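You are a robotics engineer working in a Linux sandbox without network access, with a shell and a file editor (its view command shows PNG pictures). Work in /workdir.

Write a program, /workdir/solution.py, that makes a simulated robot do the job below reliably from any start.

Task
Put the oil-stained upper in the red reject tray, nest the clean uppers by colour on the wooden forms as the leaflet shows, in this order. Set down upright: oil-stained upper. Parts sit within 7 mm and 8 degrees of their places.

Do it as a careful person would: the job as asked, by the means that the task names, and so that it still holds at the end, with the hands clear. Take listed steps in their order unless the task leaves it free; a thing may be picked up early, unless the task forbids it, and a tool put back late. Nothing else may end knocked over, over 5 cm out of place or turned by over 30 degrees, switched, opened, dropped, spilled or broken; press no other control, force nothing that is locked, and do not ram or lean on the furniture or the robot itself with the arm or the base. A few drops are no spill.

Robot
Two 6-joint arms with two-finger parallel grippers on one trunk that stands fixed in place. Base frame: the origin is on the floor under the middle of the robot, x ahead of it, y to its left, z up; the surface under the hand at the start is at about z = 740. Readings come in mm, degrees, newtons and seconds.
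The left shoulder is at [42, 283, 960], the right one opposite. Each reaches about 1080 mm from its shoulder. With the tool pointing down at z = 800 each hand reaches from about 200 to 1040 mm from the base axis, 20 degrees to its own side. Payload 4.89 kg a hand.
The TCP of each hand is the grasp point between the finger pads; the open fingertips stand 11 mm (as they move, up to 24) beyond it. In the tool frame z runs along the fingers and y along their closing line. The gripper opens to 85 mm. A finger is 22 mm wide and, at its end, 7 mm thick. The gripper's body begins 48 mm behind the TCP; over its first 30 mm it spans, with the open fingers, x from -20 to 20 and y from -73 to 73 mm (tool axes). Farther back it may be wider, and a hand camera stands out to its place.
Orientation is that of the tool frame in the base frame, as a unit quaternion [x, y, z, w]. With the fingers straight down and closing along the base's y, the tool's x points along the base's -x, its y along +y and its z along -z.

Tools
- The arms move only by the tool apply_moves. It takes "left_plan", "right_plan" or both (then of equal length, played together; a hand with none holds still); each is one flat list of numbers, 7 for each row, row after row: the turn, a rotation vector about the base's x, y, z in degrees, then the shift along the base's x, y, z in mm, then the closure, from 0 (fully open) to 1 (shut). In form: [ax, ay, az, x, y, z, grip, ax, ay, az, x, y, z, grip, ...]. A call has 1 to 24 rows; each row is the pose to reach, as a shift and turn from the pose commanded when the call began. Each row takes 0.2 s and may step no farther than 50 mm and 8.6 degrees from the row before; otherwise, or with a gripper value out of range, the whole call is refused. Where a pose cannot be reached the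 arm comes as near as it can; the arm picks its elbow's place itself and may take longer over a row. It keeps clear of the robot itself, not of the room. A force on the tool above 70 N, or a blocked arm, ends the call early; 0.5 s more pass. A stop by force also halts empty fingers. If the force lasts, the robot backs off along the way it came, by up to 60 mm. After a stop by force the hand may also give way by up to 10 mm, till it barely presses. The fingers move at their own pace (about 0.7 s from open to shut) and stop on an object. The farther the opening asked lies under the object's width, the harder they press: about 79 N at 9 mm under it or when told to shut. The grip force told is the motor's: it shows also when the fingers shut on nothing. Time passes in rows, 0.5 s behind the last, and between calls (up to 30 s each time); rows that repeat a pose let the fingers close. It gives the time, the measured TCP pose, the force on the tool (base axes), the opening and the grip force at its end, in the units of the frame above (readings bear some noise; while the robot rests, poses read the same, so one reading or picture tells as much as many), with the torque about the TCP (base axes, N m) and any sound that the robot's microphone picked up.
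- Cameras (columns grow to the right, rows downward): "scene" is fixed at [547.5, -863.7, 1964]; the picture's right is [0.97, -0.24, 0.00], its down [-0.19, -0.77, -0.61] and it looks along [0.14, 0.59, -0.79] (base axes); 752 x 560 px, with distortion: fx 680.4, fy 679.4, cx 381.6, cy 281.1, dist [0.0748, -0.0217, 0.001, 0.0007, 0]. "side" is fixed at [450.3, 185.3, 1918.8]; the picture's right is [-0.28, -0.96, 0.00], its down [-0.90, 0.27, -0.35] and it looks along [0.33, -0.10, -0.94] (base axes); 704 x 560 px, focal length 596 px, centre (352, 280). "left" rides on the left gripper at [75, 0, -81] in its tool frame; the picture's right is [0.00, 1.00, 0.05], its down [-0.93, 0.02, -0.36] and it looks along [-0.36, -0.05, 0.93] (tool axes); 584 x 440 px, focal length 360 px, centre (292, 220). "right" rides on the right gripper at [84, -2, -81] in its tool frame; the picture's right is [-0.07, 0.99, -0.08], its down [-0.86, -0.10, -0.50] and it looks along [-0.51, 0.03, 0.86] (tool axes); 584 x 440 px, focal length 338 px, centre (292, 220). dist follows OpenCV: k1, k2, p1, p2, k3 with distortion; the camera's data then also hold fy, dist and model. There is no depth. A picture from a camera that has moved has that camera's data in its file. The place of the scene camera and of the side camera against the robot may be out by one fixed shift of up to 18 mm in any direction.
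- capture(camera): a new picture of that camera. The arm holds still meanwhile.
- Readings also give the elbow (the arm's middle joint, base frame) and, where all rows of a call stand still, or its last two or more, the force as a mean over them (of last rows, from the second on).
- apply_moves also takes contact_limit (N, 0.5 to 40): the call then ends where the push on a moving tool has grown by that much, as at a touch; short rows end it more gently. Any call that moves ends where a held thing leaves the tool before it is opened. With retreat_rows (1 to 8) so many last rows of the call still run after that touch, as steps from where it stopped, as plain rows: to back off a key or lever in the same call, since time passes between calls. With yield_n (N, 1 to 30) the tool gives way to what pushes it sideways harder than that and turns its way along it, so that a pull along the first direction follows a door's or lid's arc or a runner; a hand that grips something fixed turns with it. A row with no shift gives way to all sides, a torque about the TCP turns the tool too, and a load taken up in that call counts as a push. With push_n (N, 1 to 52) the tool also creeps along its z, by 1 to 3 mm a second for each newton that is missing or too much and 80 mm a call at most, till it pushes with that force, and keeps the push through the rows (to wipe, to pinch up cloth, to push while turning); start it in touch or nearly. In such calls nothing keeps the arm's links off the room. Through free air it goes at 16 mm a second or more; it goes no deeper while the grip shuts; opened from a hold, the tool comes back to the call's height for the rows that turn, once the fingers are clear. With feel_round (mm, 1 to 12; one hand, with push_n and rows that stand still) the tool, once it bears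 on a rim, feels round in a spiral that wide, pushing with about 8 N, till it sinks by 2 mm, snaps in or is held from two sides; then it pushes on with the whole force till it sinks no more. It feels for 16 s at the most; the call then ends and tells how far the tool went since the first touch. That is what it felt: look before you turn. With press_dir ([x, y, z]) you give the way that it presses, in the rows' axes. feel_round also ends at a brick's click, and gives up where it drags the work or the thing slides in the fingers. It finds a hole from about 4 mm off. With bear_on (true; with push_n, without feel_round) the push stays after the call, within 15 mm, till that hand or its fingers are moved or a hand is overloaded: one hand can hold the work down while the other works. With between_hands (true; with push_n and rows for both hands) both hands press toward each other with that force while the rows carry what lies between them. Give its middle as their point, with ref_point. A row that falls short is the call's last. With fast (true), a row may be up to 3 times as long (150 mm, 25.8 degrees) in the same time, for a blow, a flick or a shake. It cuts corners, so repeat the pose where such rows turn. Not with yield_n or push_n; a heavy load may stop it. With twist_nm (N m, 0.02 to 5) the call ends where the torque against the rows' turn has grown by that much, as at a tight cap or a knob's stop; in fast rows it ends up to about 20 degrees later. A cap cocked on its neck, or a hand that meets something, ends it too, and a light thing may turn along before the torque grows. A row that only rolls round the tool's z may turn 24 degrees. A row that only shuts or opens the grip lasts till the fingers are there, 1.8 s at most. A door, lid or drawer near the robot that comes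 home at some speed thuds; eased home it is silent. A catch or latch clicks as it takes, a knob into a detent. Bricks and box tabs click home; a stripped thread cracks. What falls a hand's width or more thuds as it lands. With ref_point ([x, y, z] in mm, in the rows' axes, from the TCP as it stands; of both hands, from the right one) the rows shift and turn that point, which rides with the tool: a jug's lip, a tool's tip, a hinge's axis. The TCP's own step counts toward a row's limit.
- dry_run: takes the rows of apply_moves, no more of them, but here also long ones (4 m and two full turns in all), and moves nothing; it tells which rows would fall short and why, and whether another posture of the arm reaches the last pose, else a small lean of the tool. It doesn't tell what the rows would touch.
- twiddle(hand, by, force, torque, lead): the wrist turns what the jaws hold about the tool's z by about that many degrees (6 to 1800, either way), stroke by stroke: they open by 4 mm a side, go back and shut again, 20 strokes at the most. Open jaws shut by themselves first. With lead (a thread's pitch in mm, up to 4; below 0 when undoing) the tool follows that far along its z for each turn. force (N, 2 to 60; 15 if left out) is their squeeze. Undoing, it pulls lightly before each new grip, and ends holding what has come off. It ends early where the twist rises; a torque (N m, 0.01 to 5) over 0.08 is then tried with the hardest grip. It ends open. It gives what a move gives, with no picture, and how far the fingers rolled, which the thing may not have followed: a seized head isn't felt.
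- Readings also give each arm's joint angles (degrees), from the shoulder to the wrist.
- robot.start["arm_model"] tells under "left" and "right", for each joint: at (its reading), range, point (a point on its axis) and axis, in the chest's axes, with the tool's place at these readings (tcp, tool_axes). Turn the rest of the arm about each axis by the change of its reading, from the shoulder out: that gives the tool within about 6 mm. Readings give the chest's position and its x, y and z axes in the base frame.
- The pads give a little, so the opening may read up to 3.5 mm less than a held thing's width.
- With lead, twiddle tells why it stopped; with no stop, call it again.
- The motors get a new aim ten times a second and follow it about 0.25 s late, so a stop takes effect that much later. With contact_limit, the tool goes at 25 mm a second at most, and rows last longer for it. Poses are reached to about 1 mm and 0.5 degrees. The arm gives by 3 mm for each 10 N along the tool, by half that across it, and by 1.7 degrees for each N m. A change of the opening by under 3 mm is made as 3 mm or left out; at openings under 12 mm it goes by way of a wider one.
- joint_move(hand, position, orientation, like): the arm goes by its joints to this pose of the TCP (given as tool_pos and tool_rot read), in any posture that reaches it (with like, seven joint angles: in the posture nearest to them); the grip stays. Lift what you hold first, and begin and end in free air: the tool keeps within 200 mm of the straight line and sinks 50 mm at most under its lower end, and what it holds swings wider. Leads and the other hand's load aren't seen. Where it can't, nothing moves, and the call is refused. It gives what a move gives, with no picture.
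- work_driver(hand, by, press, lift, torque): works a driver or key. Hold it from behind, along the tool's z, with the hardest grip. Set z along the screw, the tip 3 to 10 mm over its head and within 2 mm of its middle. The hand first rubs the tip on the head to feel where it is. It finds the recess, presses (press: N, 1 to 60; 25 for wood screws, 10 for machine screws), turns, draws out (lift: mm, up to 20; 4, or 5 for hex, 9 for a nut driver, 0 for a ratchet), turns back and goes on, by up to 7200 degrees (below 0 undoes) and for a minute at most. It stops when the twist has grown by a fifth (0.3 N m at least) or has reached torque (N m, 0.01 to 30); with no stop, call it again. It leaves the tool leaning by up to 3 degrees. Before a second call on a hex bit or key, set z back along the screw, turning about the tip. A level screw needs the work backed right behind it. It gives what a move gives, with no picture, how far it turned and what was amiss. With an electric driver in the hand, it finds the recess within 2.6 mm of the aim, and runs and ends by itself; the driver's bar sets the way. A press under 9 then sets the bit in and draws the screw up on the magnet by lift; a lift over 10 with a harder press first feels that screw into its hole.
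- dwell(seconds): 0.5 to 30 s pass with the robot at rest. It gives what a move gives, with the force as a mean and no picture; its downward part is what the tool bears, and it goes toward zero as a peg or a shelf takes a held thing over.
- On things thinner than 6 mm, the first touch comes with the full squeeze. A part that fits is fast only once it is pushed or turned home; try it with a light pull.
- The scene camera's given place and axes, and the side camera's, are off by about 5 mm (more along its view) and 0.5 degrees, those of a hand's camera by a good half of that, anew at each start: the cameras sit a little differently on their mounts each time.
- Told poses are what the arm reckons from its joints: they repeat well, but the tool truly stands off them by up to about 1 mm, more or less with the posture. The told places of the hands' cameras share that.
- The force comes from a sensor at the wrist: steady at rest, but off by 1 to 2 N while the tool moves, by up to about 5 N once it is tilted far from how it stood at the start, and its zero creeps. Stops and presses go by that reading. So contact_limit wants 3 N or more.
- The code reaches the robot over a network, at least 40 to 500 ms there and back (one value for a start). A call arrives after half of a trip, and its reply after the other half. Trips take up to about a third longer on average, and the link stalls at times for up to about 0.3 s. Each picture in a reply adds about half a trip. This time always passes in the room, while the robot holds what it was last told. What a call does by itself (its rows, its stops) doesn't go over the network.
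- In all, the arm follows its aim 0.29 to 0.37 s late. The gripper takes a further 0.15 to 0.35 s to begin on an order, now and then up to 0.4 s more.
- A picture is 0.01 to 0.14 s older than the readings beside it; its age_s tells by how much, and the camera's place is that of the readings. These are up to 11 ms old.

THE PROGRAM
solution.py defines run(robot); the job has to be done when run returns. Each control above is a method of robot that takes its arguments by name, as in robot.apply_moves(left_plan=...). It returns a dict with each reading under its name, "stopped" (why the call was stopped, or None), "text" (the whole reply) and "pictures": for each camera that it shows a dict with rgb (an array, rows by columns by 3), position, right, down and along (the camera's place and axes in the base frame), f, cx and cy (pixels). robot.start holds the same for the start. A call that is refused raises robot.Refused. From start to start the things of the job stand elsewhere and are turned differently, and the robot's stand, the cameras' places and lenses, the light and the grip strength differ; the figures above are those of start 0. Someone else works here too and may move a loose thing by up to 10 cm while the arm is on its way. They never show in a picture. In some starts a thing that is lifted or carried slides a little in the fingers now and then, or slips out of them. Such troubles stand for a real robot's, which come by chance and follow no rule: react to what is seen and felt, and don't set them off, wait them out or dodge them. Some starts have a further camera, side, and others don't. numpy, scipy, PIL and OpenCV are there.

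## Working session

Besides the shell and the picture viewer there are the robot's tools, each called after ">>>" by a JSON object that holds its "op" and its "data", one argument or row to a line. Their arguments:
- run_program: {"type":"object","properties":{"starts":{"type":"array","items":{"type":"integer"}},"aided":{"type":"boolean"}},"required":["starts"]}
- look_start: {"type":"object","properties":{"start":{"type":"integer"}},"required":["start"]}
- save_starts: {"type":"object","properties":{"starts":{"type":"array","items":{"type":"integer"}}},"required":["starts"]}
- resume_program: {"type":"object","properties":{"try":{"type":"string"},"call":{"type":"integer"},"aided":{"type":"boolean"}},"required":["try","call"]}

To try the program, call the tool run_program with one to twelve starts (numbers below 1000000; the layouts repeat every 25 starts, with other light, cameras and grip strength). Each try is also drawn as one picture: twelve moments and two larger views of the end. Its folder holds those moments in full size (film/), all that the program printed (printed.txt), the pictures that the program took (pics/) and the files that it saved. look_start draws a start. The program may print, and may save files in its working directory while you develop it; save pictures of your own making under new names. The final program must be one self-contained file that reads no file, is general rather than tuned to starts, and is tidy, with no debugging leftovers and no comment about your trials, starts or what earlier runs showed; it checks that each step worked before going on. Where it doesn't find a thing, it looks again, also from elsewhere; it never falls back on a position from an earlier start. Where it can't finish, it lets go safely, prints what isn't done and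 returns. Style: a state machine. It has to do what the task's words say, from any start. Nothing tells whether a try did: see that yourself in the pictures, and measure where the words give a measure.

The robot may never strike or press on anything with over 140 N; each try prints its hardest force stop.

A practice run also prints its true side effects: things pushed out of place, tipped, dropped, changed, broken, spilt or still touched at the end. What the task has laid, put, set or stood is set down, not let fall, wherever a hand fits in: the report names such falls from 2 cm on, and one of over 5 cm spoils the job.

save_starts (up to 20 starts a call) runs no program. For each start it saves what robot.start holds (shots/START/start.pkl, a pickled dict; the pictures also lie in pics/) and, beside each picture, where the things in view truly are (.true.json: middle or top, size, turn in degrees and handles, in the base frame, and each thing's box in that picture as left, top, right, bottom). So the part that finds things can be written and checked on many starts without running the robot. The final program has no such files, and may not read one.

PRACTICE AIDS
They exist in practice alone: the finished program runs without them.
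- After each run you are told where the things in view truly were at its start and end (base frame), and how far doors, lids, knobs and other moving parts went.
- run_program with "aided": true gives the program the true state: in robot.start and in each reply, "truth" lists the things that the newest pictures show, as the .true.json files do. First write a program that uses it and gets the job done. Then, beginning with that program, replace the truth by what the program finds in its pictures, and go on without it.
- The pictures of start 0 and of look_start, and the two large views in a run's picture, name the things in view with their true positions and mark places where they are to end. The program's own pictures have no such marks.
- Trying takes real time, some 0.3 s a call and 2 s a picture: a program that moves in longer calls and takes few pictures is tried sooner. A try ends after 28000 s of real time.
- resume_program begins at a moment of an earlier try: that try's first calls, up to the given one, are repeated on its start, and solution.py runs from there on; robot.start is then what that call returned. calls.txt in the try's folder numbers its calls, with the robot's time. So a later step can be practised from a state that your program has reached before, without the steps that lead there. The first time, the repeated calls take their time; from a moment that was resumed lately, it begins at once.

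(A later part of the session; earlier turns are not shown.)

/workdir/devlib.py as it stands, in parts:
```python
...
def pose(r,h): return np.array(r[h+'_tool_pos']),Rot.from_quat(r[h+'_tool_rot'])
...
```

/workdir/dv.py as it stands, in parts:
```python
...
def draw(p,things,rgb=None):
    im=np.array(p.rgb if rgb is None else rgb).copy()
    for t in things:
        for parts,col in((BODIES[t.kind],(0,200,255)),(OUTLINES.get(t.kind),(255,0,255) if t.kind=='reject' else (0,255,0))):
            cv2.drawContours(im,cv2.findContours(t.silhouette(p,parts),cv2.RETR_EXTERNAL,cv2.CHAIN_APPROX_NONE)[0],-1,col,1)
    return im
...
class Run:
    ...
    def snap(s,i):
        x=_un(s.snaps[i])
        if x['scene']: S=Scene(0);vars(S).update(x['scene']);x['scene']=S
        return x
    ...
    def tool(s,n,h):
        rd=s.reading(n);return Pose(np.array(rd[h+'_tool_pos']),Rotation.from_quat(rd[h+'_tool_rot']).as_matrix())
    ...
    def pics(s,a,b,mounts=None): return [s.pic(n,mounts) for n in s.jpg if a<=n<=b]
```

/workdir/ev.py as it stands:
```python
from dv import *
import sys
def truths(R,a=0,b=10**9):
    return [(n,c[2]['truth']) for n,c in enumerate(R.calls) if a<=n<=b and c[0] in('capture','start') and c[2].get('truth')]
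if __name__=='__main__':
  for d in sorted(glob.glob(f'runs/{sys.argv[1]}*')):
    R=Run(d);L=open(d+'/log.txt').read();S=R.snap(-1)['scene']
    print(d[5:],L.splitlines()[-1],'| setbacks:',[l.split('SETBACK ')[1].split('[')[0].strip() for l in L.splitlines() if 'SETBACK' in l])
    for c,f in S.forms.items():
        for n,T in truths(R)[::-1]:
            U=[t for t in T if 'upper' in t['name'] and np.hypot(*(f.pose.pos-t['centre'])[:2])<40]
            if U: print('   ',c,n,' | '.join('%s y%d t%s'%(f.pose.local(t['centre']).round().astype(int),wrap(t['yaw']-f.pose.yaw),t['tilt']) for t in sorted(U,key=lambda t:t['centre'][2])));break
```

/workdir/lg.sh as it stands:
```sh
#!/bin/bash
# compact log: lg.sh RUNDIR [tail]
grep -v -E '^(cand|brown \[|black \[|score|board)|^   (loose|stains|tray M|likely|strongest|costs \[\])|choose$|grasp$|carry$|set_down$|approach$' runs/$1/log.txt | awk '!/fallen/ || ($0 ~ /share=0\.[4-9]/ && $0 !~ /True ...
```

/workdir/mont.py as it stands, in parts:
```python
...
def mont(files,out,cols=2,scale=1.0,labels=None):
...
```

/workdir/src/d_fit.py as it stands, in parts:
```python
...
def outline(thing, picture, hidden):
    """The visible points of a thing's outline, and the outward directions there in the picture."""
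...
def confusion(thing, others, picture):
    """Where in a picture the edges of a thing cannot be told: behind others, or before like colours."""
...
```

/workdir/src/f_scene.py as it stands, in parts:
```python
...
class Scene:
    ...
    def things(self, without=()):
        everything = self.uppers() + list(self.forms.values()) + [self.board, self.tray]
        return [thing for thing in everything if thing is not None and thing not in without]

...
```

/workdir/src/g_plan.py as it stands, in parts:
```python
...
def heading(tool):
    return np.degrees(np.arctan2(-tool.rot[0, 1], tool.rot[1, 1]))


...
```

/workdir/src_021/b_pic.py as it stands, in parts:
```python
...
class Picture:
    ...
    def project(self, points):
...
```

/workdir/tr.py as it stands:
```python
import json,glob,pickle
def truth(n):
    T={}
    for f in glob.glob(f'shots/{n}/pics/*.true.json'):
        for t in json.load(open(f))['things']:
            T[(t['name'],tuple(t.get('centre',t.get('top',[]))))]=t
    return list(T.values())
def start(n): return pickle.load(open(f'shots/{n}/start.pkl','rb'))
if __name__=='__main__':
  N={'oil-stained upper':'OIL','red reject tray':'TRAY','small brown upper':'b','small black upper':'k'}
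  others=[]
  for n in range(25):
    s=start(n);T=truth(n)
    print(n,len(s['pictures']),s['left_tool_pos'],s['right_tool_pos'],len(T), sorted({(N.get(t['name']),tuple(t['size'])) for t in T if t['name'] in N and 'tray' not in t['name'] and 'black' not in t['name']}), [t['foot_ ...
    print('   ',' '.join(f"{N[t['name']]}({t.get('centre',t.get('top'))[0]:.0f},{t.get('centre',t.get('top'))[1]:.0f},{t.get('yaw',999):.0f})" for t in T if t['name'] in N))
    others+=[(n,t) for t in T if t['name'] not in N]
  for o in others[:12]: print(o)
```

>>> {"op": "run_program", "data": {
  "starts": [325,326,327,328,329,330,331,332,333,334,335,336],
  "aided": true
}}

```text
start 325: the program ran to its end; ended at 532 s after 221 calls; force stops 0; side effects: none; picture: runs/024_start325/film.png
truly, at the start (base frame, mm): oil-stained upper middle [1049.0, -221.0, 791.0], turned -165.0 degrees; red reject tray top [884.0, -442.0, 744.0], turned 100.0 degrees; small brown upper middle [623.0, -96.0, 789.0], turned -127.0 degrees; small brown upper middle [844.0, 218.0, 789.0], turned -178.0 degrees; small brown upper middle [886.0, -136.0, 789.0], turned 8.0 degrees; small brown upper middle [627.0, 151.0, 789.0], turned 103.0 degrees; small brown upper middle [836.0, 575.0, 789.0], turned 148.0 degrees; small black upper middle [896.0, 443.0, 789.0], turned 7.0 degrees; small black upper middle [613.0, 489.0, 789.0], turned 74.0 degrees; small black upper middle [616.0, 321.0, 789.0], turned -176.0 degrees; small black upper middle [708.0, -303.0, 789.0], turned 170.0 degrees; red reject tray middle [884.0, -442.0, 755.0], turned -80.0 degrees
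truly, at the end (base frame, mm): oil-stained upper middle [885.0, -440.0, 794.0], turned 10.0 degrees; red reject tray top [884.0, -442.0, 744.0], turned 100.0 degrees; small brown upper middle [826.0, 101.0, 823.0], turned 14.0 degrees; small brown upper middle [828.0, 102.0, 800.0], turned 15.0 degrees; small brown upper middle [826.0, 101.0, 846.0], turned 14.0 degrees; small brown upper middle [827.0, 101.0, 811.0], turned 14.0 degrees; small brown upper middle [826.0, 100.0, 834.0], turned 13.0 degrees; small black upper middle [855.0, -11.0, 835.0], turned 15.0 degrees; small black upper middle [856.0, -10.0, 812.0], turned 15.0 degrees; small black upper middle [858.0, -9.0, 800.0], turned 16.0 degrees; small black upper middle [856.0, -11.0, 823.0], turned 15.0 degrees
truly, parts that move: light switch rocker turns from -7 (shut) to 7 (open) degrees: 7 at the start, 7 to 7 on the way, 7 at the end
The upper sits off its place.
Done: the oil-stained upper stands in the reject tray and the clean uppers are nested by colour.

start 326: the program ran to its end; ended at 582 s after 217 calls; force stops 0; side effects: none; picture: runs/024_start326/film.png
truly, at the start (base frame, mm): oil-stained upper middle [1032.0, -339.0, 788.0], turned 18.0 degrees; red reject tray top [844.0, -514.0, 741.0], turned 95.0 degrees; small brown upper middle [791.0, -318.0, 790.0], turned 168.0 degrees; small brown upper middle [874.0, 220.0, 790.0], turned 15.0 degrees; small brown upper middle [928.0, -219.0, 790.0], turned 13.0 degrees; small brown upper middle [850.0, 338.0, 790.0], turned -2.0 degrees; small brown upper middle [578.0, -201.0, 790.0], turned 76.0 degrees; small black upper middle [892.0, 465.0, 790.0], turned 155.0 degrees; small black upper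 middle [625.0, 410.0, 790.0], turned -150.0 degrees; small black upper middle [572.0, 233.0, 790.0], turned -26.0 degrees; small black upper middle [581.0, 21.0, 790.0], turned -80.0 degrees; red reject tray middle [844.0, -514.0, 752.0], turned -85.0 degrees
truly, at the end (base frame, mm): oil-stained upper middle [844.0, -514.0, 792.0], turned 5.0 degrees; red reject tray top [844.0, -514.0, 741.0], turned 95.0 degrees; small brown upper middle [837.0, 43.0, 838.0], turned 11.0 degrees; small brown upper middle [840.0, 45.0, 802.0], turned 13.0 degrees; small brown upper middle [837.0, 43.0, 851.0], turned 11.0 degrees; small brown upper middle [837.0, 43.0, 826.0], turned 11.0 degrees; small brown upper middle [838.0, 44.0, 814.0], turned 12.0 degrees; small black upper middle [862.0, -78.0, 839.0], turned 12.0 degrees; small black upper middle [863.0, -78.0, 826.0], turned 11.0 degrees; small black upper middle [864.0, -77.0, 814.0], turned 12.0 degrees; small black upper middle [865.0, -76.0, 802.0], turned 13.0 degrees
Done: the oil-stained upper stands in the reject tray and the clean uppers are nested by colour.

start 327: the program ran to its end; ended at 686 s after 250 calls; force stops 0; side effects: none; picture: runs/024_start327/film.png
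truly, at the start (base frame, mm): oil-stained upper middle [642.0, -424.0, 787.0], turned -3.0 degrees; red reject tray top [646.0, -604.0, 740.0], turned 80.0 degrees; small brown upper middle [636.0, 82.0, 787.0], turned 20.0 degrees; small brown upper middle [718.0, 378.0, 787.0], turned 111.0 degrees; small brown upper middle [798.0, -328.0, 787.0], turned -19.0 degrees; small brown upper middle [797.0, -494.0, 787.0], turned 168.0 degrees; small brown upper middle [769.0, 234.0, 787.0], turned -23.0 degrees; small black upper middle [996.0, 325.0, 787.0], turned -171.0 degrees; small black upper middle [945.0, 204.0, 787.0], turned -4.0 degrees; small black upper middle [847.0, 86.0, 787.0], turned 157.0 degrees; small black upper middle [589.0, -248.0, 787.0], turned 177.0 degrees; red reject tray middle [646.0, -604.0, 750.0], turned -100.0 degrees
truly, at the end (base frame, mm): oil-stained upper middle [646.0, -603.0, 791.0], turned -11.0 degrees; red reject tray top [646.0, -604.0, 740.0], turned 80.0 degrees; small brown upper middle [812.0, -66.0, 799.0], turned -8.0 degrees; small brown upper middle [809.0, -67.0, 835.0], turned -9.0 degrees; small brown upper middle [810.0, -66.0, 823.0], turned -9.0 degrees; small brown upper middle [811.0, -66.0, 811.0], turned -9.0 degrees; small brown upper middle [809.0, -66.0, 847.0], turned -8.0 degrees; small black upper middle [792.0, -187.0, 835.0], turned -8.0 degrees; small black upper middle [794.0, -187.0, 811.0], turned -9.0 degrees; small black upper middle [793.0, -187.0, 823.0], turned -8.0 degrees; small black upper middle [795.0, -187.0, 799.0], turned -8.0 degrees; orange t-shirt middle [635.0, -812.0, 779.0], its own corners (two of the hem, then the upper outer ends) [[641.0, -718.0, 739.0], [653.0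, -825.0, 737.0], [520.0, -714.0, 748.0], [704.0, -753.0, 737.0]], the middle of its top edge [588.0, -917.0, 740.0], 12% lying open
truly, parts that move: light switch rocker turns from -7 (shut) to 7 (open) degrees: 7 at the start, 7 to 7 on the way, 7 at the end
An upper slipped out of the fingers.
The upper is not where it was.
Done: the oil-stained upper stands in the reject tray and the clean uppers are nested by colour.

start 328: the program ran to its end; ended at 504 s after 217 calls; force stops 0; side effects: none; picture: runs/024_start328/film.png
truly, at the start (base frame, mm): oil-stained upper middle [520.0, 67.0, 800.0], turned 8.0 degrees; red reject tray top [878.0, -444.0, 753.0], turned 100.0 degrees; small brown upper middle [795.0, 242.0, 801.0], turned 45.0 degrees; small brown upper middle [601.0, 536.0, 801.0], turned 17.0 degrees; small brown upper middle [928.0, -150.0, 801.0], turned 3.0 degrees; small brown upper middle [952.0, -272.0, 801.0], turned 23.0 degrees; small brown upper middle [779.0, 571.0, 801.0], turned 97.0 degrees; small black upper middle [715.0, -180.0, 801.0], turned -1.0 degrees; small black upper middle [774.0, -316.0, 801.0], turned 2.0 degrees; small black upper middle [506.0, 329.0, 801.0], turned -19.0 degrees; small black upper middle [800.0, 409.0, 801.0], turned 30.0 degrees
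truly, at the end (base frame, mm): oil-stained upper middle [878.0, -443.0, 804.0], turned 11.0 degrees; red reject tray top [878.0, -444.0, 753.0], turned 100.0 degrees; small brown upper middle [814.0, 120.0, 813.0], turned 14.0 degrees; small brown upper middle [812.0, 119.0, 850.0], turned 13.0 degrees; small brown upper middle [812.0, 119.0, 838.0], turned 14.0 degrees; small brown upper middle [812.0, 118.0, 863.0], turned 13.0 degrees; small brown upper middle [813.0, 120.0, 826.0], turned 14.0 degrees; small black upper middle [846.0, -1.0, 813.0], turned 15.0 degrees; small black upper middle [843.0, -2.0, 850.0], turned 14.0 degrees; small black upper middle [843.0, -2.0, 838.0], turned 14.0 degrees; small black upper middle [844.0, -1.0, 826.0], turned 15.0 degrees
truly, parts that move: light switch rocker turns from -7 (shut) to 7 (open) degrees: 7 at the start, 7 to 7 on the way, 7 at the end
An upper slipped out of the fingers.
Done: the oil-stained upper stands in the reject tray and the clean uppers are nested by colour.

start 329: the program ran to its end; ended at 729 s after 330 calls; force stops 0; side effects: none; picture: runs/024_start329/film.png
truly, at the start (base frame, mm): oil-stained upper middle [541.0, 171.0, 784.0], turned 30.0 degrees; red reject tray top [756.0, -566.0, 736.0], turned 95.0 degrees; small brown upper middle [831.0, 260.0, 781.0], turned 169.0 degrees; small brown upper middle [592.0, 407.0, 781.0], turned 49.0 degrees; small brown upper middle [822.0, -397.0, 781.0], turned -16.0 degrees; small brown upper middle [796.0, 118.0, 781.0], turned 41.0 degrees; small brown upper middle [573.0, -93.0, 781.0], turned 138.0 degrees; small black upper middle [778.0, -254.0, 781.0], turned 0.0 degrees; small black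 upper middle [595.0, -402.0, 781.0], turned 159.0 degrees; small black upper middle [794.0, 427.0, 781.0], turned 15.0 degrees; small black upper middle [531.0, -283.0, 781.0], turned 31.0 degrees; red reject tray middle [756.0, -566.0, 747.0], turned -85.0 degrees; orange t-shirt middle [712.0, -792.0, 776.0], its own corners (two of the hem, then the upper outer ends) [[703.0, -698.0, 736.0], [731.0, -802.0, 734.0], [582.0, -712.0, 744.0], [771.0, -722.0, 733.0]], the middle of its top edge [681.0, -902.0, 736.0], 12% lying open
truly, at the end (base frame, mm): oil-stained upper middle [754.0, -564.0, 788.0], turned -175.0 degrees; red reject tray top [756.0, -566.0, 736.0], turned 95.0 degrees; small brown upper middle [770.0, -32.0, 816.0], turned 0.0 degrees; small brown upper middle [770.0, -32.0, 827.0], turned 0.0 degrees; small brown upper middle [769.0, -32.0, 839.0], turned 1.0 degrees; small brown upper middle [773.0, -31.0, 793.0], turned 1.0 degrees; small brown upper middle [771.0, -31.0, 804.0], turned 1.0 degrees; small black upper middle [773.0, -147.0, 816.0], turned 0.0 degrees; small black upper middle [773.0, -146.0, 804.0], turned 1.0 degrees; small black upper middle [773.0, -148.0, 829.0], turned -1.0 degrees; small black upper middle [775.0, -146.0, 793.0], turned 2.0 degrees
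truly, parts that move: light switch rocker turns from -7 (shut) to 7 (open) degrees: 7 at the start, 7 to 7 on the way, 7 at the end
The upper is not seen where it was set down.
The upper is not seen where it was set down.
The upper is not seen where it was set down.
The upper is not seen where it was set down.
Done: the oil-stained upper stands in the reject tray and the clean uppers are nested by colour.

start 330: the program ran to its end; ended at 596 s after 266 calls; force stops 0; side effects: none; picture: runs/024_start330/film.png
truly, at the start (base frame, mm): oil-stained upper middle [831.0, 583.0, 798.0], turned 124.0 degrees; red reject tray top [731.0, -417.0, 751.0], turned 105.0 degrees; small brown upper middle [907.0, -109.0, 797.0], turned 12.0 degrees; small brown upper middle [525.0, 519.0, 797.0], turned 160.0 degrees; small brown upper middle [705.0, -118.0, 797.0], turned 26.0 degrees; small brown upper middle [978.0, -304.0, 797.0], turned 19.0 degrees; small brown upper middle [818.0, 276.0, 797.0], turned 26.0 degrees; small black upper middle [590.0, 172.0, 797.0], turned -144.0 degrees; small black upper middle [836.0, 443.0, 797.0], turned -176.0 degrees; small black upper middle [570.0, 359.0, 797.0], turned -3.0 degrees; small black upper middle [746.0, -265.0, 797.0], turned -179.0 degrees; red reject tray middle [731.0, -417.0, 762.0], turned -75.0 degrees
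truly, at the end (base frame, mm): oil-stained upper middle [730.0, -415.0, 802.0], turned 19.0 degrees; red reject tray top [731.0, -417.0, 751.0], turned 105.0 degrees; small brown upper middle [824.0, 131.0, 855.0], turned 6.0 degrees; small brown upper middle [825.0, 131.0, 832.0], turned 6.0 degrees; small brown upper middle [826.0, 131.0, 820.0], turned 7.0 degrees; small brown upper middle [824.0, 131.0, 843.0], turned 6.0 degrees; small brown upper middle [827.0, 132.0, 808.0], turned 7.0 degrees; small black upper middle [841.0, 17.0, 808.0], turned 7.0 degrees; small black upper middle [839.0, 17.0, 820.0], turned 7.0 degrees; small black upper middle [838.0, 16.0, 844.0], turned 6.0 degrees; small black upper middle [838.0, 17.0, 832.0], turned 7.0 degrees
truly, parts that move: light switch rocker turns from -7 (shut) to 7 (open) degrees: 7 at the start, 7 to 7 on the way, 7 at the end
The upper is not where it was.
The upper sits off its place.
An upper slipped out of the fingers.
Done: the oil-stained upper stands in the reject tray and the clean uppers are nested by colour.

start 331: the program ran to its end; ended at 785 s after 358 calls; force stops 0; side effects: none; picture: runs/024_start331/film.png
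truly, at the start (base frame, mm): oil-stained upper middle [685.0, -273.0, 791.0], turned 29.0 degrees; red reject tray top [849.0, -441.0, 744.0], turned 99.0 degrees; small brown upper middle [670.0, 103.0, 792.0], turned -26.0 degrees; small brown upper middle [714.0, 565.0, 792.0], turned 146.0 degrees; small brown upper middle [952.0, -152.0, 792.0], turned -9.0 degrees; small brown upper middle [963.0, 213.0, 792.0], turned 13.0 degrees; small brown upper middle [892.0, 569.0, 792.0], turned -121.0 degrees; small black upper middle [632.0, -58.0, 792.0], turned 171.0 degrees; small black upper middle [968.0, 390.0, 792.0], turned 8.0 degrees; small black upper middle [678.0, 410.0, 792.0], turned -34.0 degrees; small black upper middle [944.0, -274.0, 792.0], turned -5.0 degrees
truly, at the end (base frame, mm): oil-stained upper middle [849.0, -440.0, 794.0], turned 10.0 degrees; red reject tray top [849.0, -441.0, 744.0], turned 99.0 degrees; small brown upper middle [920.0, 100.0, 816.0], turned 2.0 degrees; small brown upper middle [919.0, 100.0, 828.0], turned 3.0 degrees; small brown upper middle [919.0, 99.0, 840.0], turned 2.0 degrees; small brown upper middle [922.0, 100.0, 804.0], turned 3.0 degrees; small brown upper middle [919.0, 98.0, 852.0], turned 0.0 degrees; small black upper middle [926.0, -21.0, 816.0], turned 2.0 degrees; small black upper middle [925.0, -21.0, 841.0], turned 2.0 degrees; small black upper middle [925.0, -22.0, 828.0], turned 1.0 degrees; small black upper middle [927.0, -21.0, 804.0], turned 2.0 degrees
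truly, parts that move: light switch rocker turns from -7 (shut) to 7 (open) degrees: 7 at the start, 7 to 7 on the way, 7 at the end
An upper slipped out of the fingers.
An upper slipped out of the fingers.
An upper slipped out of the fingers.
An upper slipped out of the fingers.
Done: the oil-stained upper stands in the reject tray and the clean uppers are nested by colour.

start 332: the program ran to its end; ended at 507 s after 222 calls; force stops 0; side effects: none; picture: runs/024_start332/film.png
truly, at the start (base frame, mm): oil-stained upper middle [648.0, 227.0, 797.0], turned 92.0 degrees; red reject tray top [830.0, -675.0, 750.0], turned 71.0 degrees; small brown upper middle [712.0, 36.0, 797.0], turned -77.0 degrees; small brown upper middle [808.0, 152.0, 797.0], turned -12.0 degrees; small brown upper middle [887.0, -424.0, 797.0], turned -4.0 degrees; small brown upper middle [1001.0, 146.0, 797.0], turned -5.0 degrees; small brown upper middle [1115.0, 262.0, 797.0], turned -24.0 degrees; small black upper middle [702.0, -512.0, 797.0], turned 176.0 degrees; small black upper middle [636.0, -224.0, 797.0], turned 115.0 degrees; small black upper middle [901.0, 17.0, 797.0], turned 7.0 degrees; small black upper middle [885.0, -550.0, 797.0], turned -23.0 degrees
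truly, at the end (base frame, mm): oil-stained upper middle [830.0, -675.0, 801.0], turned 161.0 degrees; red reject tray top [830.0, -675.0, 750.0], turned 71.0 degrees; small brown upper middle [892.0, -127.0, 808.0], turned -8.0 degrees; small brown upper middle [891.0, -127.0, 820.0], turned -9.0 degrees; small brown upper middle [890.0, -127.0, 832.0], turned -9.0 degrees; small brown upper middle [889.0, -127.0, 856.0], turned -9.0 degrees; small brown upper middle [889.0, -127.0, 844.0], turned -9.0 degrees; small black upper middle [875.0, -247.0, 833.0], turned -9.0 degrees; small black upper middle [877.0, -247.0, 808.0], turned -8.0 degrees; small black upper middle [875.0, -247.0, 846.0], turned -9.0 degrees; small black upper middle [876.0, -247.0, 821.0], turned -9.0 degrees
The upper sits off its place.
Done: the oil-stained upper stands in the reject tray and the clean uppers are nested by colour.

start 333: the program ran to its end; ended at 516 s after 206 calls; force stops 0; side effects: none; picture: runs/024_start333/film.png
truly, at the start (base frame, mm): oil-stained upper middle [877.0, -48.0, 780.0], turned -168.0 degrees; red reject tray top [796.0, -352.0, 735.0], turned 91.0 degrees; small brown upper middle [638.0, 373.0, 779.0], turned -110.0 degrees; small brown upper middle [929.0, -166.0, 779.0], turned 24.0 degrees; small brown upper middle [591.0, 179.0, 779.0], turned 21.0 degrees; small brown upper middle [907.0, 453.0, 779.0], turned 19.0 degrees; small brown upper middle [846.0, 303.0, 779.0], turned 169.0 degrees; small black upper middle [707.0, -51.0, 779.0], turned 123.0 degrees; small black upper middle [1005.0, 649.0, 779.0], turned 115.0 degrees; small black upper middle [656.0, -204.0, 779.0], turned 19.0 degrees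; small black upper middle [746.0, 655.0, 779.0], turned 178.0 degrees; red reject tray middle [796.0, -352.0, 745.0], turned -89.0 degrees
truly, at the end (base frame, mm): oil-stained upper middle [794.0, -352.0, 784.0], turned -179.0 degrees; red reject tray top [796.0, -352.0, 735.0], turned 91.0 degrees; small brown upper middle [827.0, 187.0, 814.0], turned 2.0 degrees; small brown upper middle [826.0, 187.0, 837.0], turned 3.0 degrees; small brown upper middle [828.0, 188.0, 803.0], turned 3.0 degrees; small brown upper middle [826.0, 187.0, 825.0], turned 3.0 degrees; small brown upper middle [829.0, 188.0, 791.0], turned 4.0 degrees; small black upper middle [832.0, 74.0, 791.0], turned 4.0 degrees; small black upper middle [830.0, 73.0, 827.0], turned 4.0 degrees; small black upper middle [832.0, 73.0, 803.0], turned 3.0 degrees; small black upper middle [831.0, 73.0, 815.0], turned 2.0 degrees
truly, parts that move: light switch rocker turns from -7 (shut) to 7 (open) degrees: 7 at the start, 7 to 7 on the way, 7 at the end
The upper is not where it was.
Done: the oil-stained upper stands in the reject tray and the clean uppers are nested by colour.

start 334: the program ran to its end; ended at 452 s after 200 calls; force stops 0; side effects: none; picture: runs/024_start334/film.png
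truly, at the start (base frame, mm): oil-stained upper middle [560.0, -274.0, 782.0], turned -32.0 degrees; red reject tray top [706.0, -459.0, 735.0], turned 99.0 degrees; small brown upper middle [550.0, 144.0, 781.0], turned 20.0 degrees; small brown upper middle [908.0, -288.0, 781.0], turned -4.0 degrees; small brown upper middle [820.0, -153.0, 781.0], turned -134.0 degrees; small brown upper middle [981.0, 383.0, 781.0], turned 1.0 degrees; small brown upper middle [974.0, 508.0, 781.0], turned 11.0 degrees; small black upper middle [540.0, 561.0, 781.0], turned -168.0 degrees; small black upper middle [746.0, 210.0, 781.0], turned -16.0 degrees; small black upper middle [556.0, 335.0, 781.0], turned 95.0 degrees; small black upper middle [493.0, -12.0, 781.0], turned -48.0 degrees; red reject tray middle [706.0, -459.0, 746.0], turned -81.0 degrees
truly, at the end (base frame, mm): oil-stained upper middle [707.0, -459.0, 785.0], turned 8.0 degrees; red reject tray top [706.0, -459.0, 735.0], turned 99.0 degrees; small brown upper middle [778.0, 96.0, 792.0], turned -1.0 degrees; small brown upper middle [776.0, 95.0, 816.0], turned -1.0 degrees; small brown upper middle [777.0, 95.0, 804.0], turned -1.0 degrees; small brown upper middle [775.0, 95.0, 827.0], turned -2.0 degrees; small brown upper middle [775.0, 95.0, 839.0], turned -1.0 degrees; small black upper middle [774.0, -21.0, 828.0], turned -1.0 degrees; small black upper middle [775.0, -21.0, 816.0], turned -1.0 degrees; small black upper middle [776.0, -21.0, 804.0], turned -1.0 degrees; small black upper middle [777.0, -21.0, 792.0], turned 0.0 degrees
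Done: the oil-stained upper stands in the reject tray and the clean uppers are nested by colour.

start 335: the program ran to its end; ended at 526 s after 207 calls; force stops 0; side effects: none; picture: runs/024_start335/film.png
truly, at the start (base frame, mm): oil-stained upper middle [742.0, 294.0, 794.0], turned -113.0 degrees; red reject tray top [614.0, -650.0, 747.0], turned 89.0 degrees; small brown upper middle [493.0, -117.0, 795.0], turned -159.0 degrees; small brown upper middle [820.0, -538.0, 795.0], turned 172.0 degrees; small brown upper middle [609.0, 161.0, 795.0], turned 2.0 degrees; small brown upper middle [581.0, -494.0, 795.0], turned -9.0 degrees; small brown upper middle [878.0, 288.0, 795.0], turned 74.0 degrees; small black upper middle [498.0, -334.0, 795.0], turned -97.0 degrees; small black upper middle [812.0, 10.0, 795.0], turned -18.0 degrees; small black upper middle [747.0, -362.0, 795.0], turned -14.0 degrees; small black upper middle [881.0, 128.0, 795.0], turned -20.0 degrees
truly, at the end (base frame, mm): oil-stained upper middle [615.0, -651.0, 798.0], turned -1.0 degrees; red reject tray top [614.0, -650.0, 747.0], turned 89.0 degrees; small brown upper middle [753.0, -124.0, 807.0], turned -8.0 degrees; small brown upper middle [750.0, -124.0, 832.0], turned -10.0 degrees; small brown upper middle [751.0, -124.0, 820.0], turned -9.0 degrees; small brown upper middle [750.0, -125.0, 857.0], turned -9.0 degrees; small brown upper middle [750.0, -125.0, 844.0], turned -11.0 degrees; small black upper middle [734.0, -244.0, 831.0], turned -10.0 degrees; small black upper middle [735.0, -244.0, 819.0], turned -10.0 degrees; small black upper middle [736.0, -243.0, 807.0], turned -9.0 degrees; small black upper middle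 [733.0, -244.0, 844.0], turned -9.0 degrees; red reject tray middle [614.0, -650.0, 758.0], turned -91.0 degrees; orange t-shirt middle [570.0, -867.0, 787.0], its own corners (two of the hem, then the upper outer ends) [[576.0, -773.0, 747.0], [587.0, -881.0, 745.0], [455.0, -768.0, 756.0], [639.0, -808.0, 745.0]], the middle of its top edge [522.0, -972.0, 748.0], 12% lying open
truly, parts that move: light switch rocker turns from -7 (shut) to 7 (open) degrees: 7 at the start, 7 to 7 on the way, 7 at the end
The upper is not where it was.
Done: the oil-stained upper stands in the reject tray and the clean uppers are nested by colour.

start 336: the program ran to its end; ended at 728 s after 294 calls; force stops 0; side effects: none; picture: runs/024_start336/film.png
truly, at the start (base frame, mm): oil-stained upper middle [930.0, 467.0, 789.0], turned -11.0 degrees; red reject tray top [812.0, -378.0, 743.0], turned 119.0 degrees; small brown upper middle [684.0, -13.0, 791.0], turned -20.0 degrees; small brown upper middle [613.0, 241.0, 791.0], turned -39.0 degrees; small brown upper middle [889.0, -89.0, 791.0], turned -169.0 degrees; small brown upper middle [808.0, 300.0, 791.0], turned -5.0 degrees; small brown upper middle [781.0, 587.0, 791.0], turned 113.0 degrees; small black upper middle [702.0, -225.0, 791.0], turned 169.0 degrees; small black upper middle [587.0, 584.0, 791.0], turned 33.0 degrees; small black upper middle [669.0, 417.0, 791.0], turned 14.0 degrees; small black upper middle [1059.0, -213.0, 791.0], turned 4.0 degrees
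truly, at the end (base frame, mm): oil-stained upper middle [812.0, -377.0, 793.0], turned 29.0 degrees; red reject tray top [812.0, -378.0, 743.0], turned 119.0 degrees; small brown upper middle [837.0, 170.0, 829.0], turned 7.0 degrees; small brown upper middle [839.0, 171.0, 803.0], turned 8.0 degrees; small brown upper middle [837.0, 170.0, 854.0], turned 7.0 degrees; small brown upper middle [839.0, 171.0, 817.0], turned 7.0 degrees; small brown upper middle [837.0, 170.0, 841.0], turned 6.0 degrees; small black upper middle [857.0, 49.0, 803.0], turned 9.0 degrees; small black upper middle [855.0, 47.0, 829.0], turned 7.0 degrees; small black upper middle [856.0, 48.0, 817.0], turned 8.0 degrees; small black upper middle [855.0, 48.0, 843.0], turned 8.0 degrees
truly, parts that move: light switch rocker turns from -7 (shut) to 7 (open) degrees: 7 at the start, 7 to 7 on the way, 7 at the end
The upper sits off its place.
The upper sits off its place.
The upper sits off its place.
The upper sits off its place.
Done: the oil-stained upper stands in the reject tray and the clean uppers are nested by colour.
```

```bash
cd /workdir && python ev.py 024 && ./lg.sh 024_start329 200 | grep -B7 -A5 'not seen' | head -80
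```

```text
024_start325 real 533 s, cpu 26 s, calls 222, pictures 70 | setbacks: ['The upper sits off its place None']
    black 220 [ 0  1 47] y1 t0 | [-3  0 59] y0 t2 | [-3 -1 70] y0 t4 | [-4 -1 82] y0 t7
    brown 220 [-1  1 47] y0 t0 | [-2  0 58] y0 t2 | [-3  0 70] y0 t4 | [-3 -1 81] y-1 t7 | [-3  0 93] y0 t9
024_start326 real 552 s, cpu 25 s, calls 218, pictures 69 | setbacks: []
    black 216 [ 0  0 52] y1 t0 | [-2 -1 64] y0 t2 | [-3 -1 76] y0 t5 | [-4 -1 89] y0 t7
    brown 216 [ 0  0 52] y1 t0 | [-2  0 64] y0 t2 | [-3 -1 76] y0 t5 | [-3 -1 88] y0 t7 | [ -3  -1 101] y0 t9
024_start327 real 622 s, cpu 29 s, calls 251, pictures 76 | setbacks: ['An upper slipped out of the fingers', 'The upper is not where it was']
    black 249 [-1  0 52] y0 t0 | [-2  0 64] y0 t2 | [-3 -1 76] y0 t5 | [-4 -1 88] y0 t7
    brown 249 [-2  0 52] y0 t0 | [-2  0 64] y0 t2 | [-3  0 76] y0 t5 | [-4 -1 88] y0 t7 | [ -4   0 100] y0 t9
024_start328 real 500 s, cpu 25 s, calls 218, pictures 67 | setbacks: ['An upper slipped out of the fingers']
    black 216 [ 3  0 49] y0 t0 | [ 1  1 62] y0 t2 | [ 0  0 74] y0 t5 | [ 0  0 86] y0 t7
    brown 216 [ 2  2 49] y0 t0 | [ 1  2 62] y0 t2 | [ 0  1 74] y0 t5 | [ 0  1 86] y-1 t7 | [ 0  0 99] y-1 t9
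024_start329 real 684 s, cpu 41 s, calls 331, pictures 109 | setbacks: ['The upper is not seen where it was set down', 'The upper is not seen where it was set down', 'The upper is not seen where it was set down', 'The upper is not seen where it was set down']
    black 329 [ 1  1 48] y1 t0 | [-1  1 59] y0 t2 | [-1  0 71] y0 t4 | [-1 -1 84] y-1 t5
    brown 329 [ 0  0 48] y0 t0 | [-2  0 59] y0 t2 | [-3 -1 71] y0 t5 | [-3 -1 82] y0 t7 | [-4 -1 94] y0 t9
024_start330 real 582 s, cpu 30 s, calls 267, pictures 80 | setbacks: ['The upper is not where it was', 'The upper sits off its place None', 'An upper slipped out of the fingers']
    black 265 [ 0  2 48] y0 t0 | [-2  2 60] y0 t2 | [-3  2 72] y0 t5 | [-3  1 84] y0 t7
    brown 265 [-1  0 48] y0 t0 | [-2 -1 60] y0 t2 | [-3  0 72] y0 t5 | [-4  0 83] y0 t7 | [-4  0 95] y0 t9
024_start331 real 709 s, cpu 39 s, calls 359, pictures 109 | setbacks: ['An upper slipped out of the fingers', 'An upper slipped out of the fingers', 'An upper slipped out of the fingers', 'An upper slipped out of the fingers']
    black 357 [ 0  1 51] y0 t0 | [-1  1 63] y0 t2 | [-2  0 75] y-1 t4 | [-2  1 88] y0 t6
    brown 357 [-1  1 51] y0 t0 | [-3  2 63] y0 t2 | [-4  2 75] y0 t4 | [-4  1 87] y0 t7 | [-4  0 99] y-2 t9
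024_start332 real 518 s, cpu 25 s, calls 223, pictures 71 | setbacks: ['The upper sits off its place None']
    black 221 [ 1  0 51] y0 t0 | [ 0  0 64] y0 t1 | [-1  0 76] y0 t3 | [-1  0 89] y0 t4
    brown 221 [-1  1 51] y0 t0 | [-2  1 63] y0 t2 | [-3  1 75] y0 t5 | [-4  1 87] y0 t7 | [-4  1 99] y0 t9
024_start333 real 511 s, cpu 27 s, calls 207, pictures 66 | setbacks: ['The upper is not where it was']
    black 205 [-4  0 49] y0 t0 | [-4 -1 61] y0 t1 | [-5 -1 73] y-1 t2 | [-6 -1 85] y0 t4
    brown 205 [ 0  1 49] y0 t0 | [-1  1 61] y0 t2 | [-2  0 72] y-1 t4 | [-3  0 83] y0 t6 | [-3  0 95] y0 t8
024_start334 real 451 s, cpu 23 s, calls 201, pictures 65 | setbacks: []
    black 199 [ 0  0 49] y0 t0 | [-1  0 61] y0 t2 | [-2  0 73] y0 t4 | [-3  0 85] y0 t7
    brown 199 [ 0  0 49] y0 t0 | [-1 -1 61] y0 t2 | [-2 -1 73] y0 t5 | [-3 -1 84] y-1 t7 | [-3 -1 96] y0 t9
024_start335 real 514 s, cpu 25 s, calls 208, pictures 66 | setbacks: ['The upper is not where it was']
    black 206 [ 0  2 50] y0 t0 | [-1  0 62] y-1 t2 | [-2  0 74] y-1 t5 | [-3  0 87] y0 t7
    brown 206 [-1  0 50] y0 t0 | [-3  0 63] y0 t2 | [-4  0 75] y-1 t4 | [-4 -1 87] y-2 t6 | [ -4  -1 100] y0 t8
024_start336 real 736 s, cpu 30 s, calls 295, pictures 87 | setbacks: ['The upper sits off its place None', 'The upper sits off its place None', 'The upper sits off its place None', 'The upper sits off its place None']
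    black 293 [ 1  0 52] y1 t0 | [ 0 -1 66] y0 t1 | [-1 -2 78] y0 t2 | [-1 -1 92] y0 t3
    brown 293 [ 0  0 52] y0 t0 | [ 0  0 66] y0 t1 | [-3 -1 78] y0 t3 | [-3 -1 90] y-1 t5 | [ -3  -1 103] y0 t7
 plan black [ 530. -282. 733.] 30 0 left 180 (-15, 0, '') -> black [ 774. -147. 745.] 0 0
 sighted 0.99/140 [ 0.5 -0.7 0. ] -0.0
 sighted 0.95/134 [-0.1 -0.2 0. ] 0.2
 width 49.2 29.4
 touch [ 0.2 0.1 -0.6] [-0.3, -0.7, 0.7] 49.2
 125.9 #59 verify
 seen 0.85/14 [-0.5 -1.1 -0.6] [ 1.9 0.3 -5.1]
 SETBACK The upper is not seen where it was set down [ 774. -147. 794.]
 137.2 #67 search_nearby
 fallen black 0.98/76 5175 [ 772. -147. 793.] -1 1 False
 fallen black 0.52/167 5068 [ 773. -155. 795.] -13 5 False
 fallen black 0.60/169 5051 [ 771. -144. 792.] 3 1 False
 fallen black 0.62/131 4811 [ 771. -140. 797.] 30 11 False
--
 plan black [ 772. -146. 745.] -1 1 left 180 (-15, 0, '') -> black [ 774. -147. 745.] 0 0
 sighted 1.0/15 [ 1.2 -0.3 -0. ] -0.0
 sighted 0.96/28 [-0.3 -0.1 0. ] 0.6
 width 49.2 25.0
 touch [ 0.1 -0.2 -0.1] [-0.5, -0.4, 1.0] 49.2
 188.0 #88 verify
 seen 0.86/15 [ 0.9 -0.3 -1.5] [ 1.1 0.2 -2.1]
 SETBACK The upper is not seen where it was set down [ 774. -147. 794.]
 199.7 #96 search_nearby
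 fallen black 0.94/96 5234 [ 772. -145. 792.] 3 1 False
 fallen black 0.55/142 5206 [ 771. -154. 789.] -18 10 False
 fallen black 0.93/107 5222 [ 772. -144. 792.] 4 1 False
 fallen black 0.40/147 4833 [ 763. -130. 789.] 44 21 False
--
 plan black [ 773. -146. 745.] 1 0 left 180 (-15, 0, '') -> black [ 774. -147. 745.] 0 0
 sighted 1.0/16 [ 1.2 0.1 -0. ] 0.1
 sighted 1.0/27 [ 0.1 0.3 -0. ] 1.0
 width 49.2 25.6
 touch [ 0.1 -0.2 -0.1] [-0.4, -0.7, 0.5] 49.2
 249.3 #117 verify
 seen 0.87/16 [ 0.5 -0.7 0. ] [ 1.5 0.3 -3.1]
 SETBACK The upper is not seen where it was set down [ 774. -147. 794.]
 260.6 #125 search_nearby
 fallen black 0.94/69 4910 [ 773. -145. 793.] 3 2 False
 fallen black 0.58/97 4807 [ 774. -154. 792.] -16 7 False
 fallen black 0.57/114 4756 [ 773. -140. 793.] 18 8 False
 fallen black 0.43/71 4660 [ 774. -160. 785.] -30 11 False
--
 plan black [ 772. -144. 744.] 3 2 left 180 (-15, 0, '') -> black [ 774. -147. 745.] 0 0
 sighted 0.94/18 [ 0.9 -0. 0. ] -0.8
 sighted 0.80/41 [ 0.2 -0.9 0. ] -1.4
 width 48.8 25.7
 touch [ 0.2 0.7 -0.2] [-0.6, -0.2, -0.6] 48.8
 310.2 #146 verify
 seen 0.92/14 [ 0.6 0.4 -0.6] [ 1.8 0.4 -1.7]
 SETBACK The upper is not seen where it was set down [ 774. -147. 794.]
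 321.7 #154 search_nearby
 fallen black 0.89/78 5190 [ 775. -148. 793.] -3 1 False
 fallen black 0.77/100 5187 [ 775. -149. 793.] -4 1 False
 fallen black 0.57/147 4592 [ 743. -155. 785.] 156 19 False
 fallen black 0.58/111 5013 [ 773. -139. 794.] 24 11 False
```

```bash
cd /workdir && for s in 336 325 330 332; do echo == $s; ./lg.sh 024_start$s 200 | grep -B8 'sits off' | cut -c1-150; done
```

```text
== 336
 plan brown [684. -12. 738.] -20 0 left -165 (0, 0, '') -> brown [833. 170. 775.] 8 5
 sighted 0.97/147 [1. 0.2 0. ] 0.3
 sighted 1.0/109 [-0.3 -0.2 0. ] -0.2
 width 53.7 45.0
 touch [ 0.4 -0.2 -0.4] [-0.2, -0.1, 1.2] 53.7
 378.2 #153 verify
 seen 0.74/114 [ 2.7 -0.8 4. ] [ 0.4 -2.8 -0.3]
 misfit 0.59
 SETBACK The upper sits off its place None
--
 plan black [1060. -214. 738.] 4 0 right 165 (-30, 0, '') -> black [846. 47. 788.] 8 7
 sighted 1.0/171 [-0.9 -1.9 0. ] 0.3
 sighted 0.94/152 [-0.5 0.3 0. ] 0.1
 width 53.7 44.8
 touch [ 0. -0.2 -0.8] [-1.5, -0.8, 3.0] 53.7
 455.6 #185 verify
 seen 0.80/107 [ 3.4 -0.3 2.5] [ 1. -3.5 -3. ]
 misfit 0.59
 SETBACK The upper sits off its place None
--
 plan brown [782. 589. 738.] 113 0 left -165 (0, 0, '') -> brown [830. 170. 788.] 8 7
 sighted 0.99/146 [-0. 0.7 0. ] 0.2
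 sighted 1.0/109 [-0.1 -0.3 0. ] -0.2
 width 53.7 41.0
 touch [ 0.4 -0. -1. ] [-0.4, -0.5, 1.1] 53.7
 532.1 #215 verify
 seen 0.71/142 [4.8 1. 3.7] [ 1.1 -3.6 -1.2]
 misfit 0.56
 SETBACK The upper sits off its place None
--
 plan brown [ 798. -133. 738.] -83 0 left 180 (-15, 0, '') -> brown [826. 169. 800.] 8 10
 sighted 0.99/121 [0.5 0.6 0. ] 0.6
 sighted 1.0/116 [-0.1 -0.1 0. ] 0.1
 width 52.8 48.5
 touch [ 0.7 -0.3 -0.7] [-0.1, -0.4, 0.3] 52.8
 655.3 #261 verify
 seen 0.77/130 [ 3.2 -1.6 3.4] [ 0.6 -3.2 -1. ]
 misfit 0.57
 SETBACK The upper sits off its place None
== 325
 sighted 0.97/92 [7. 2. 0.] 4.3
 width 47.5 58.0
 82.4 #38 sight_tray
 tray under the load 0.97/37 [-1.8 -0.5 0. ] [-0. -0. -0.2]
 touch [ 0.3 0. -0. ] [2.6, -0.6, 0.8] 47.5
 90.6 #42 verify
 seen 0.82/226 [5.2 1.4 1.2] [ 0.4 -0.3 3.1]
 misfit 0.75
 SETBACK The upper sits off its place None
== 330
 width 49.9 93.2
 slid 5.5
 141.5 #66 sight_tray
 tray under the load 1.0/71 [-0.5 -3.1 -0. ] [ 0. -0. -1.2]
 touch [ 0.8 -0.2 0.4] [-0.7, -1.0, 1.2] 47.6
 148.8 #70 verify
 seen 0.88/251 [1.6 3.3 0.2] [ 0. -0.4 5.3]
 misfit 0.92
 SETBACK The upper sits off its place None
== 332
 plan black [901. 18. 745.] 7 0 right 165 (-15, 0, '') -> black [ 866. -245. 793.] -8 7
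 sighted 0.97/149 [ 0.2 -0.1 0. ] 0.5
 sighted 0.93/147 [ 0.2 -0. 0. ] 0.1
 width 52.4 84.1
 touch [ 0.8 -0.4 0.1] [-0.6, 0.6, -0.3] 52.4
 354.9 #157 verify
 seen 0.81/135 [ 4.3 -0.4 3.8] [-0.4 -3.2 -0.3]
 misfit 0.57
 SETBACK The upper sits off its place None
```

```bash
cd /workdir && cat mont.py && cat > w.py <<'E'
from dv import *
R=Run(329)
i=[k for k,s in enumerate(R.snaps) if s['state']=='verify'][1]
s=R.snap(i);print(s['n']);S=s['scene']
P=R.pics(59,76);u=s['transfer']['upper']
print([p.n for p in P])
ims=[]
U=[x for x in S.loose if np.allclose(x.pose.pos,u.pose.pos)][0]
for p in P:
    im=draw(p,[u]);m=confusion(U,S.things([U]),p)
    pts,_=outline(U,p,m)
    for q in p.project(pts): cv2.circle(im,tuple(int(v) for v in q),2,(255,0,0),-1)
    print(p.n,len(pts),p.tool.pos.round(),round(heading(p.tool)),round(180-p.tool.tilt))
    ims.append(im)
mont(ims,'/tmp/a.png',4)
E
python w.py
```

```text
import sys
from PIL import Image, ImageDraw
def mont(files,out,cols=2,scale=1.0,labels=None):
    ims=[Image.open(f).convert('RGB') if isinstance(f,str) else Image.fromarray(f) for f in files]
    w=int(max(i.width for i in ims)*scale);h=int(max(i.height for i in ims)*scale)
    rows=(len(ims)+cols-1)//cols
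    M=Image.new('RGB',(w*cols,h*rows))
    for k,i in enumerate(ims):
        i=i.resize((int(i.width*scale),int(i.height*scale)),Image.LANCZOS)
        if labels: ImageDraw.Draw(i).text((3,3),str(labels[k]),fill=(255,255,0))
        M.paste(i,((k%cols)*w,(k//cols)*h))
    M.save(out)
if __name__=='__main__':
    mont(sys.argv[4:],sys.argv[1],int(sys.argv[2]),float(sys.argv[3]),sys.argv[4:])
67
[61, 63, 65, 67, 70, 72, 74, 76]
61 4 [ 748.  -14. 1032.] -80 25
63 1 [ 647. -195. 1033.] 21 25
65 15 [ 656. -216. 1032.] 30 25
67 2 [ 656.  -81. 1033.] -29 25
70 5 [ 748.  -14. 1027.] -80 25
72 3 [ 669.  -60. 1027.] -39 25
74 25 [ 670. -236. 1028.] 41 25
76 49 [ 821. -274. 1027.] 110 25
```

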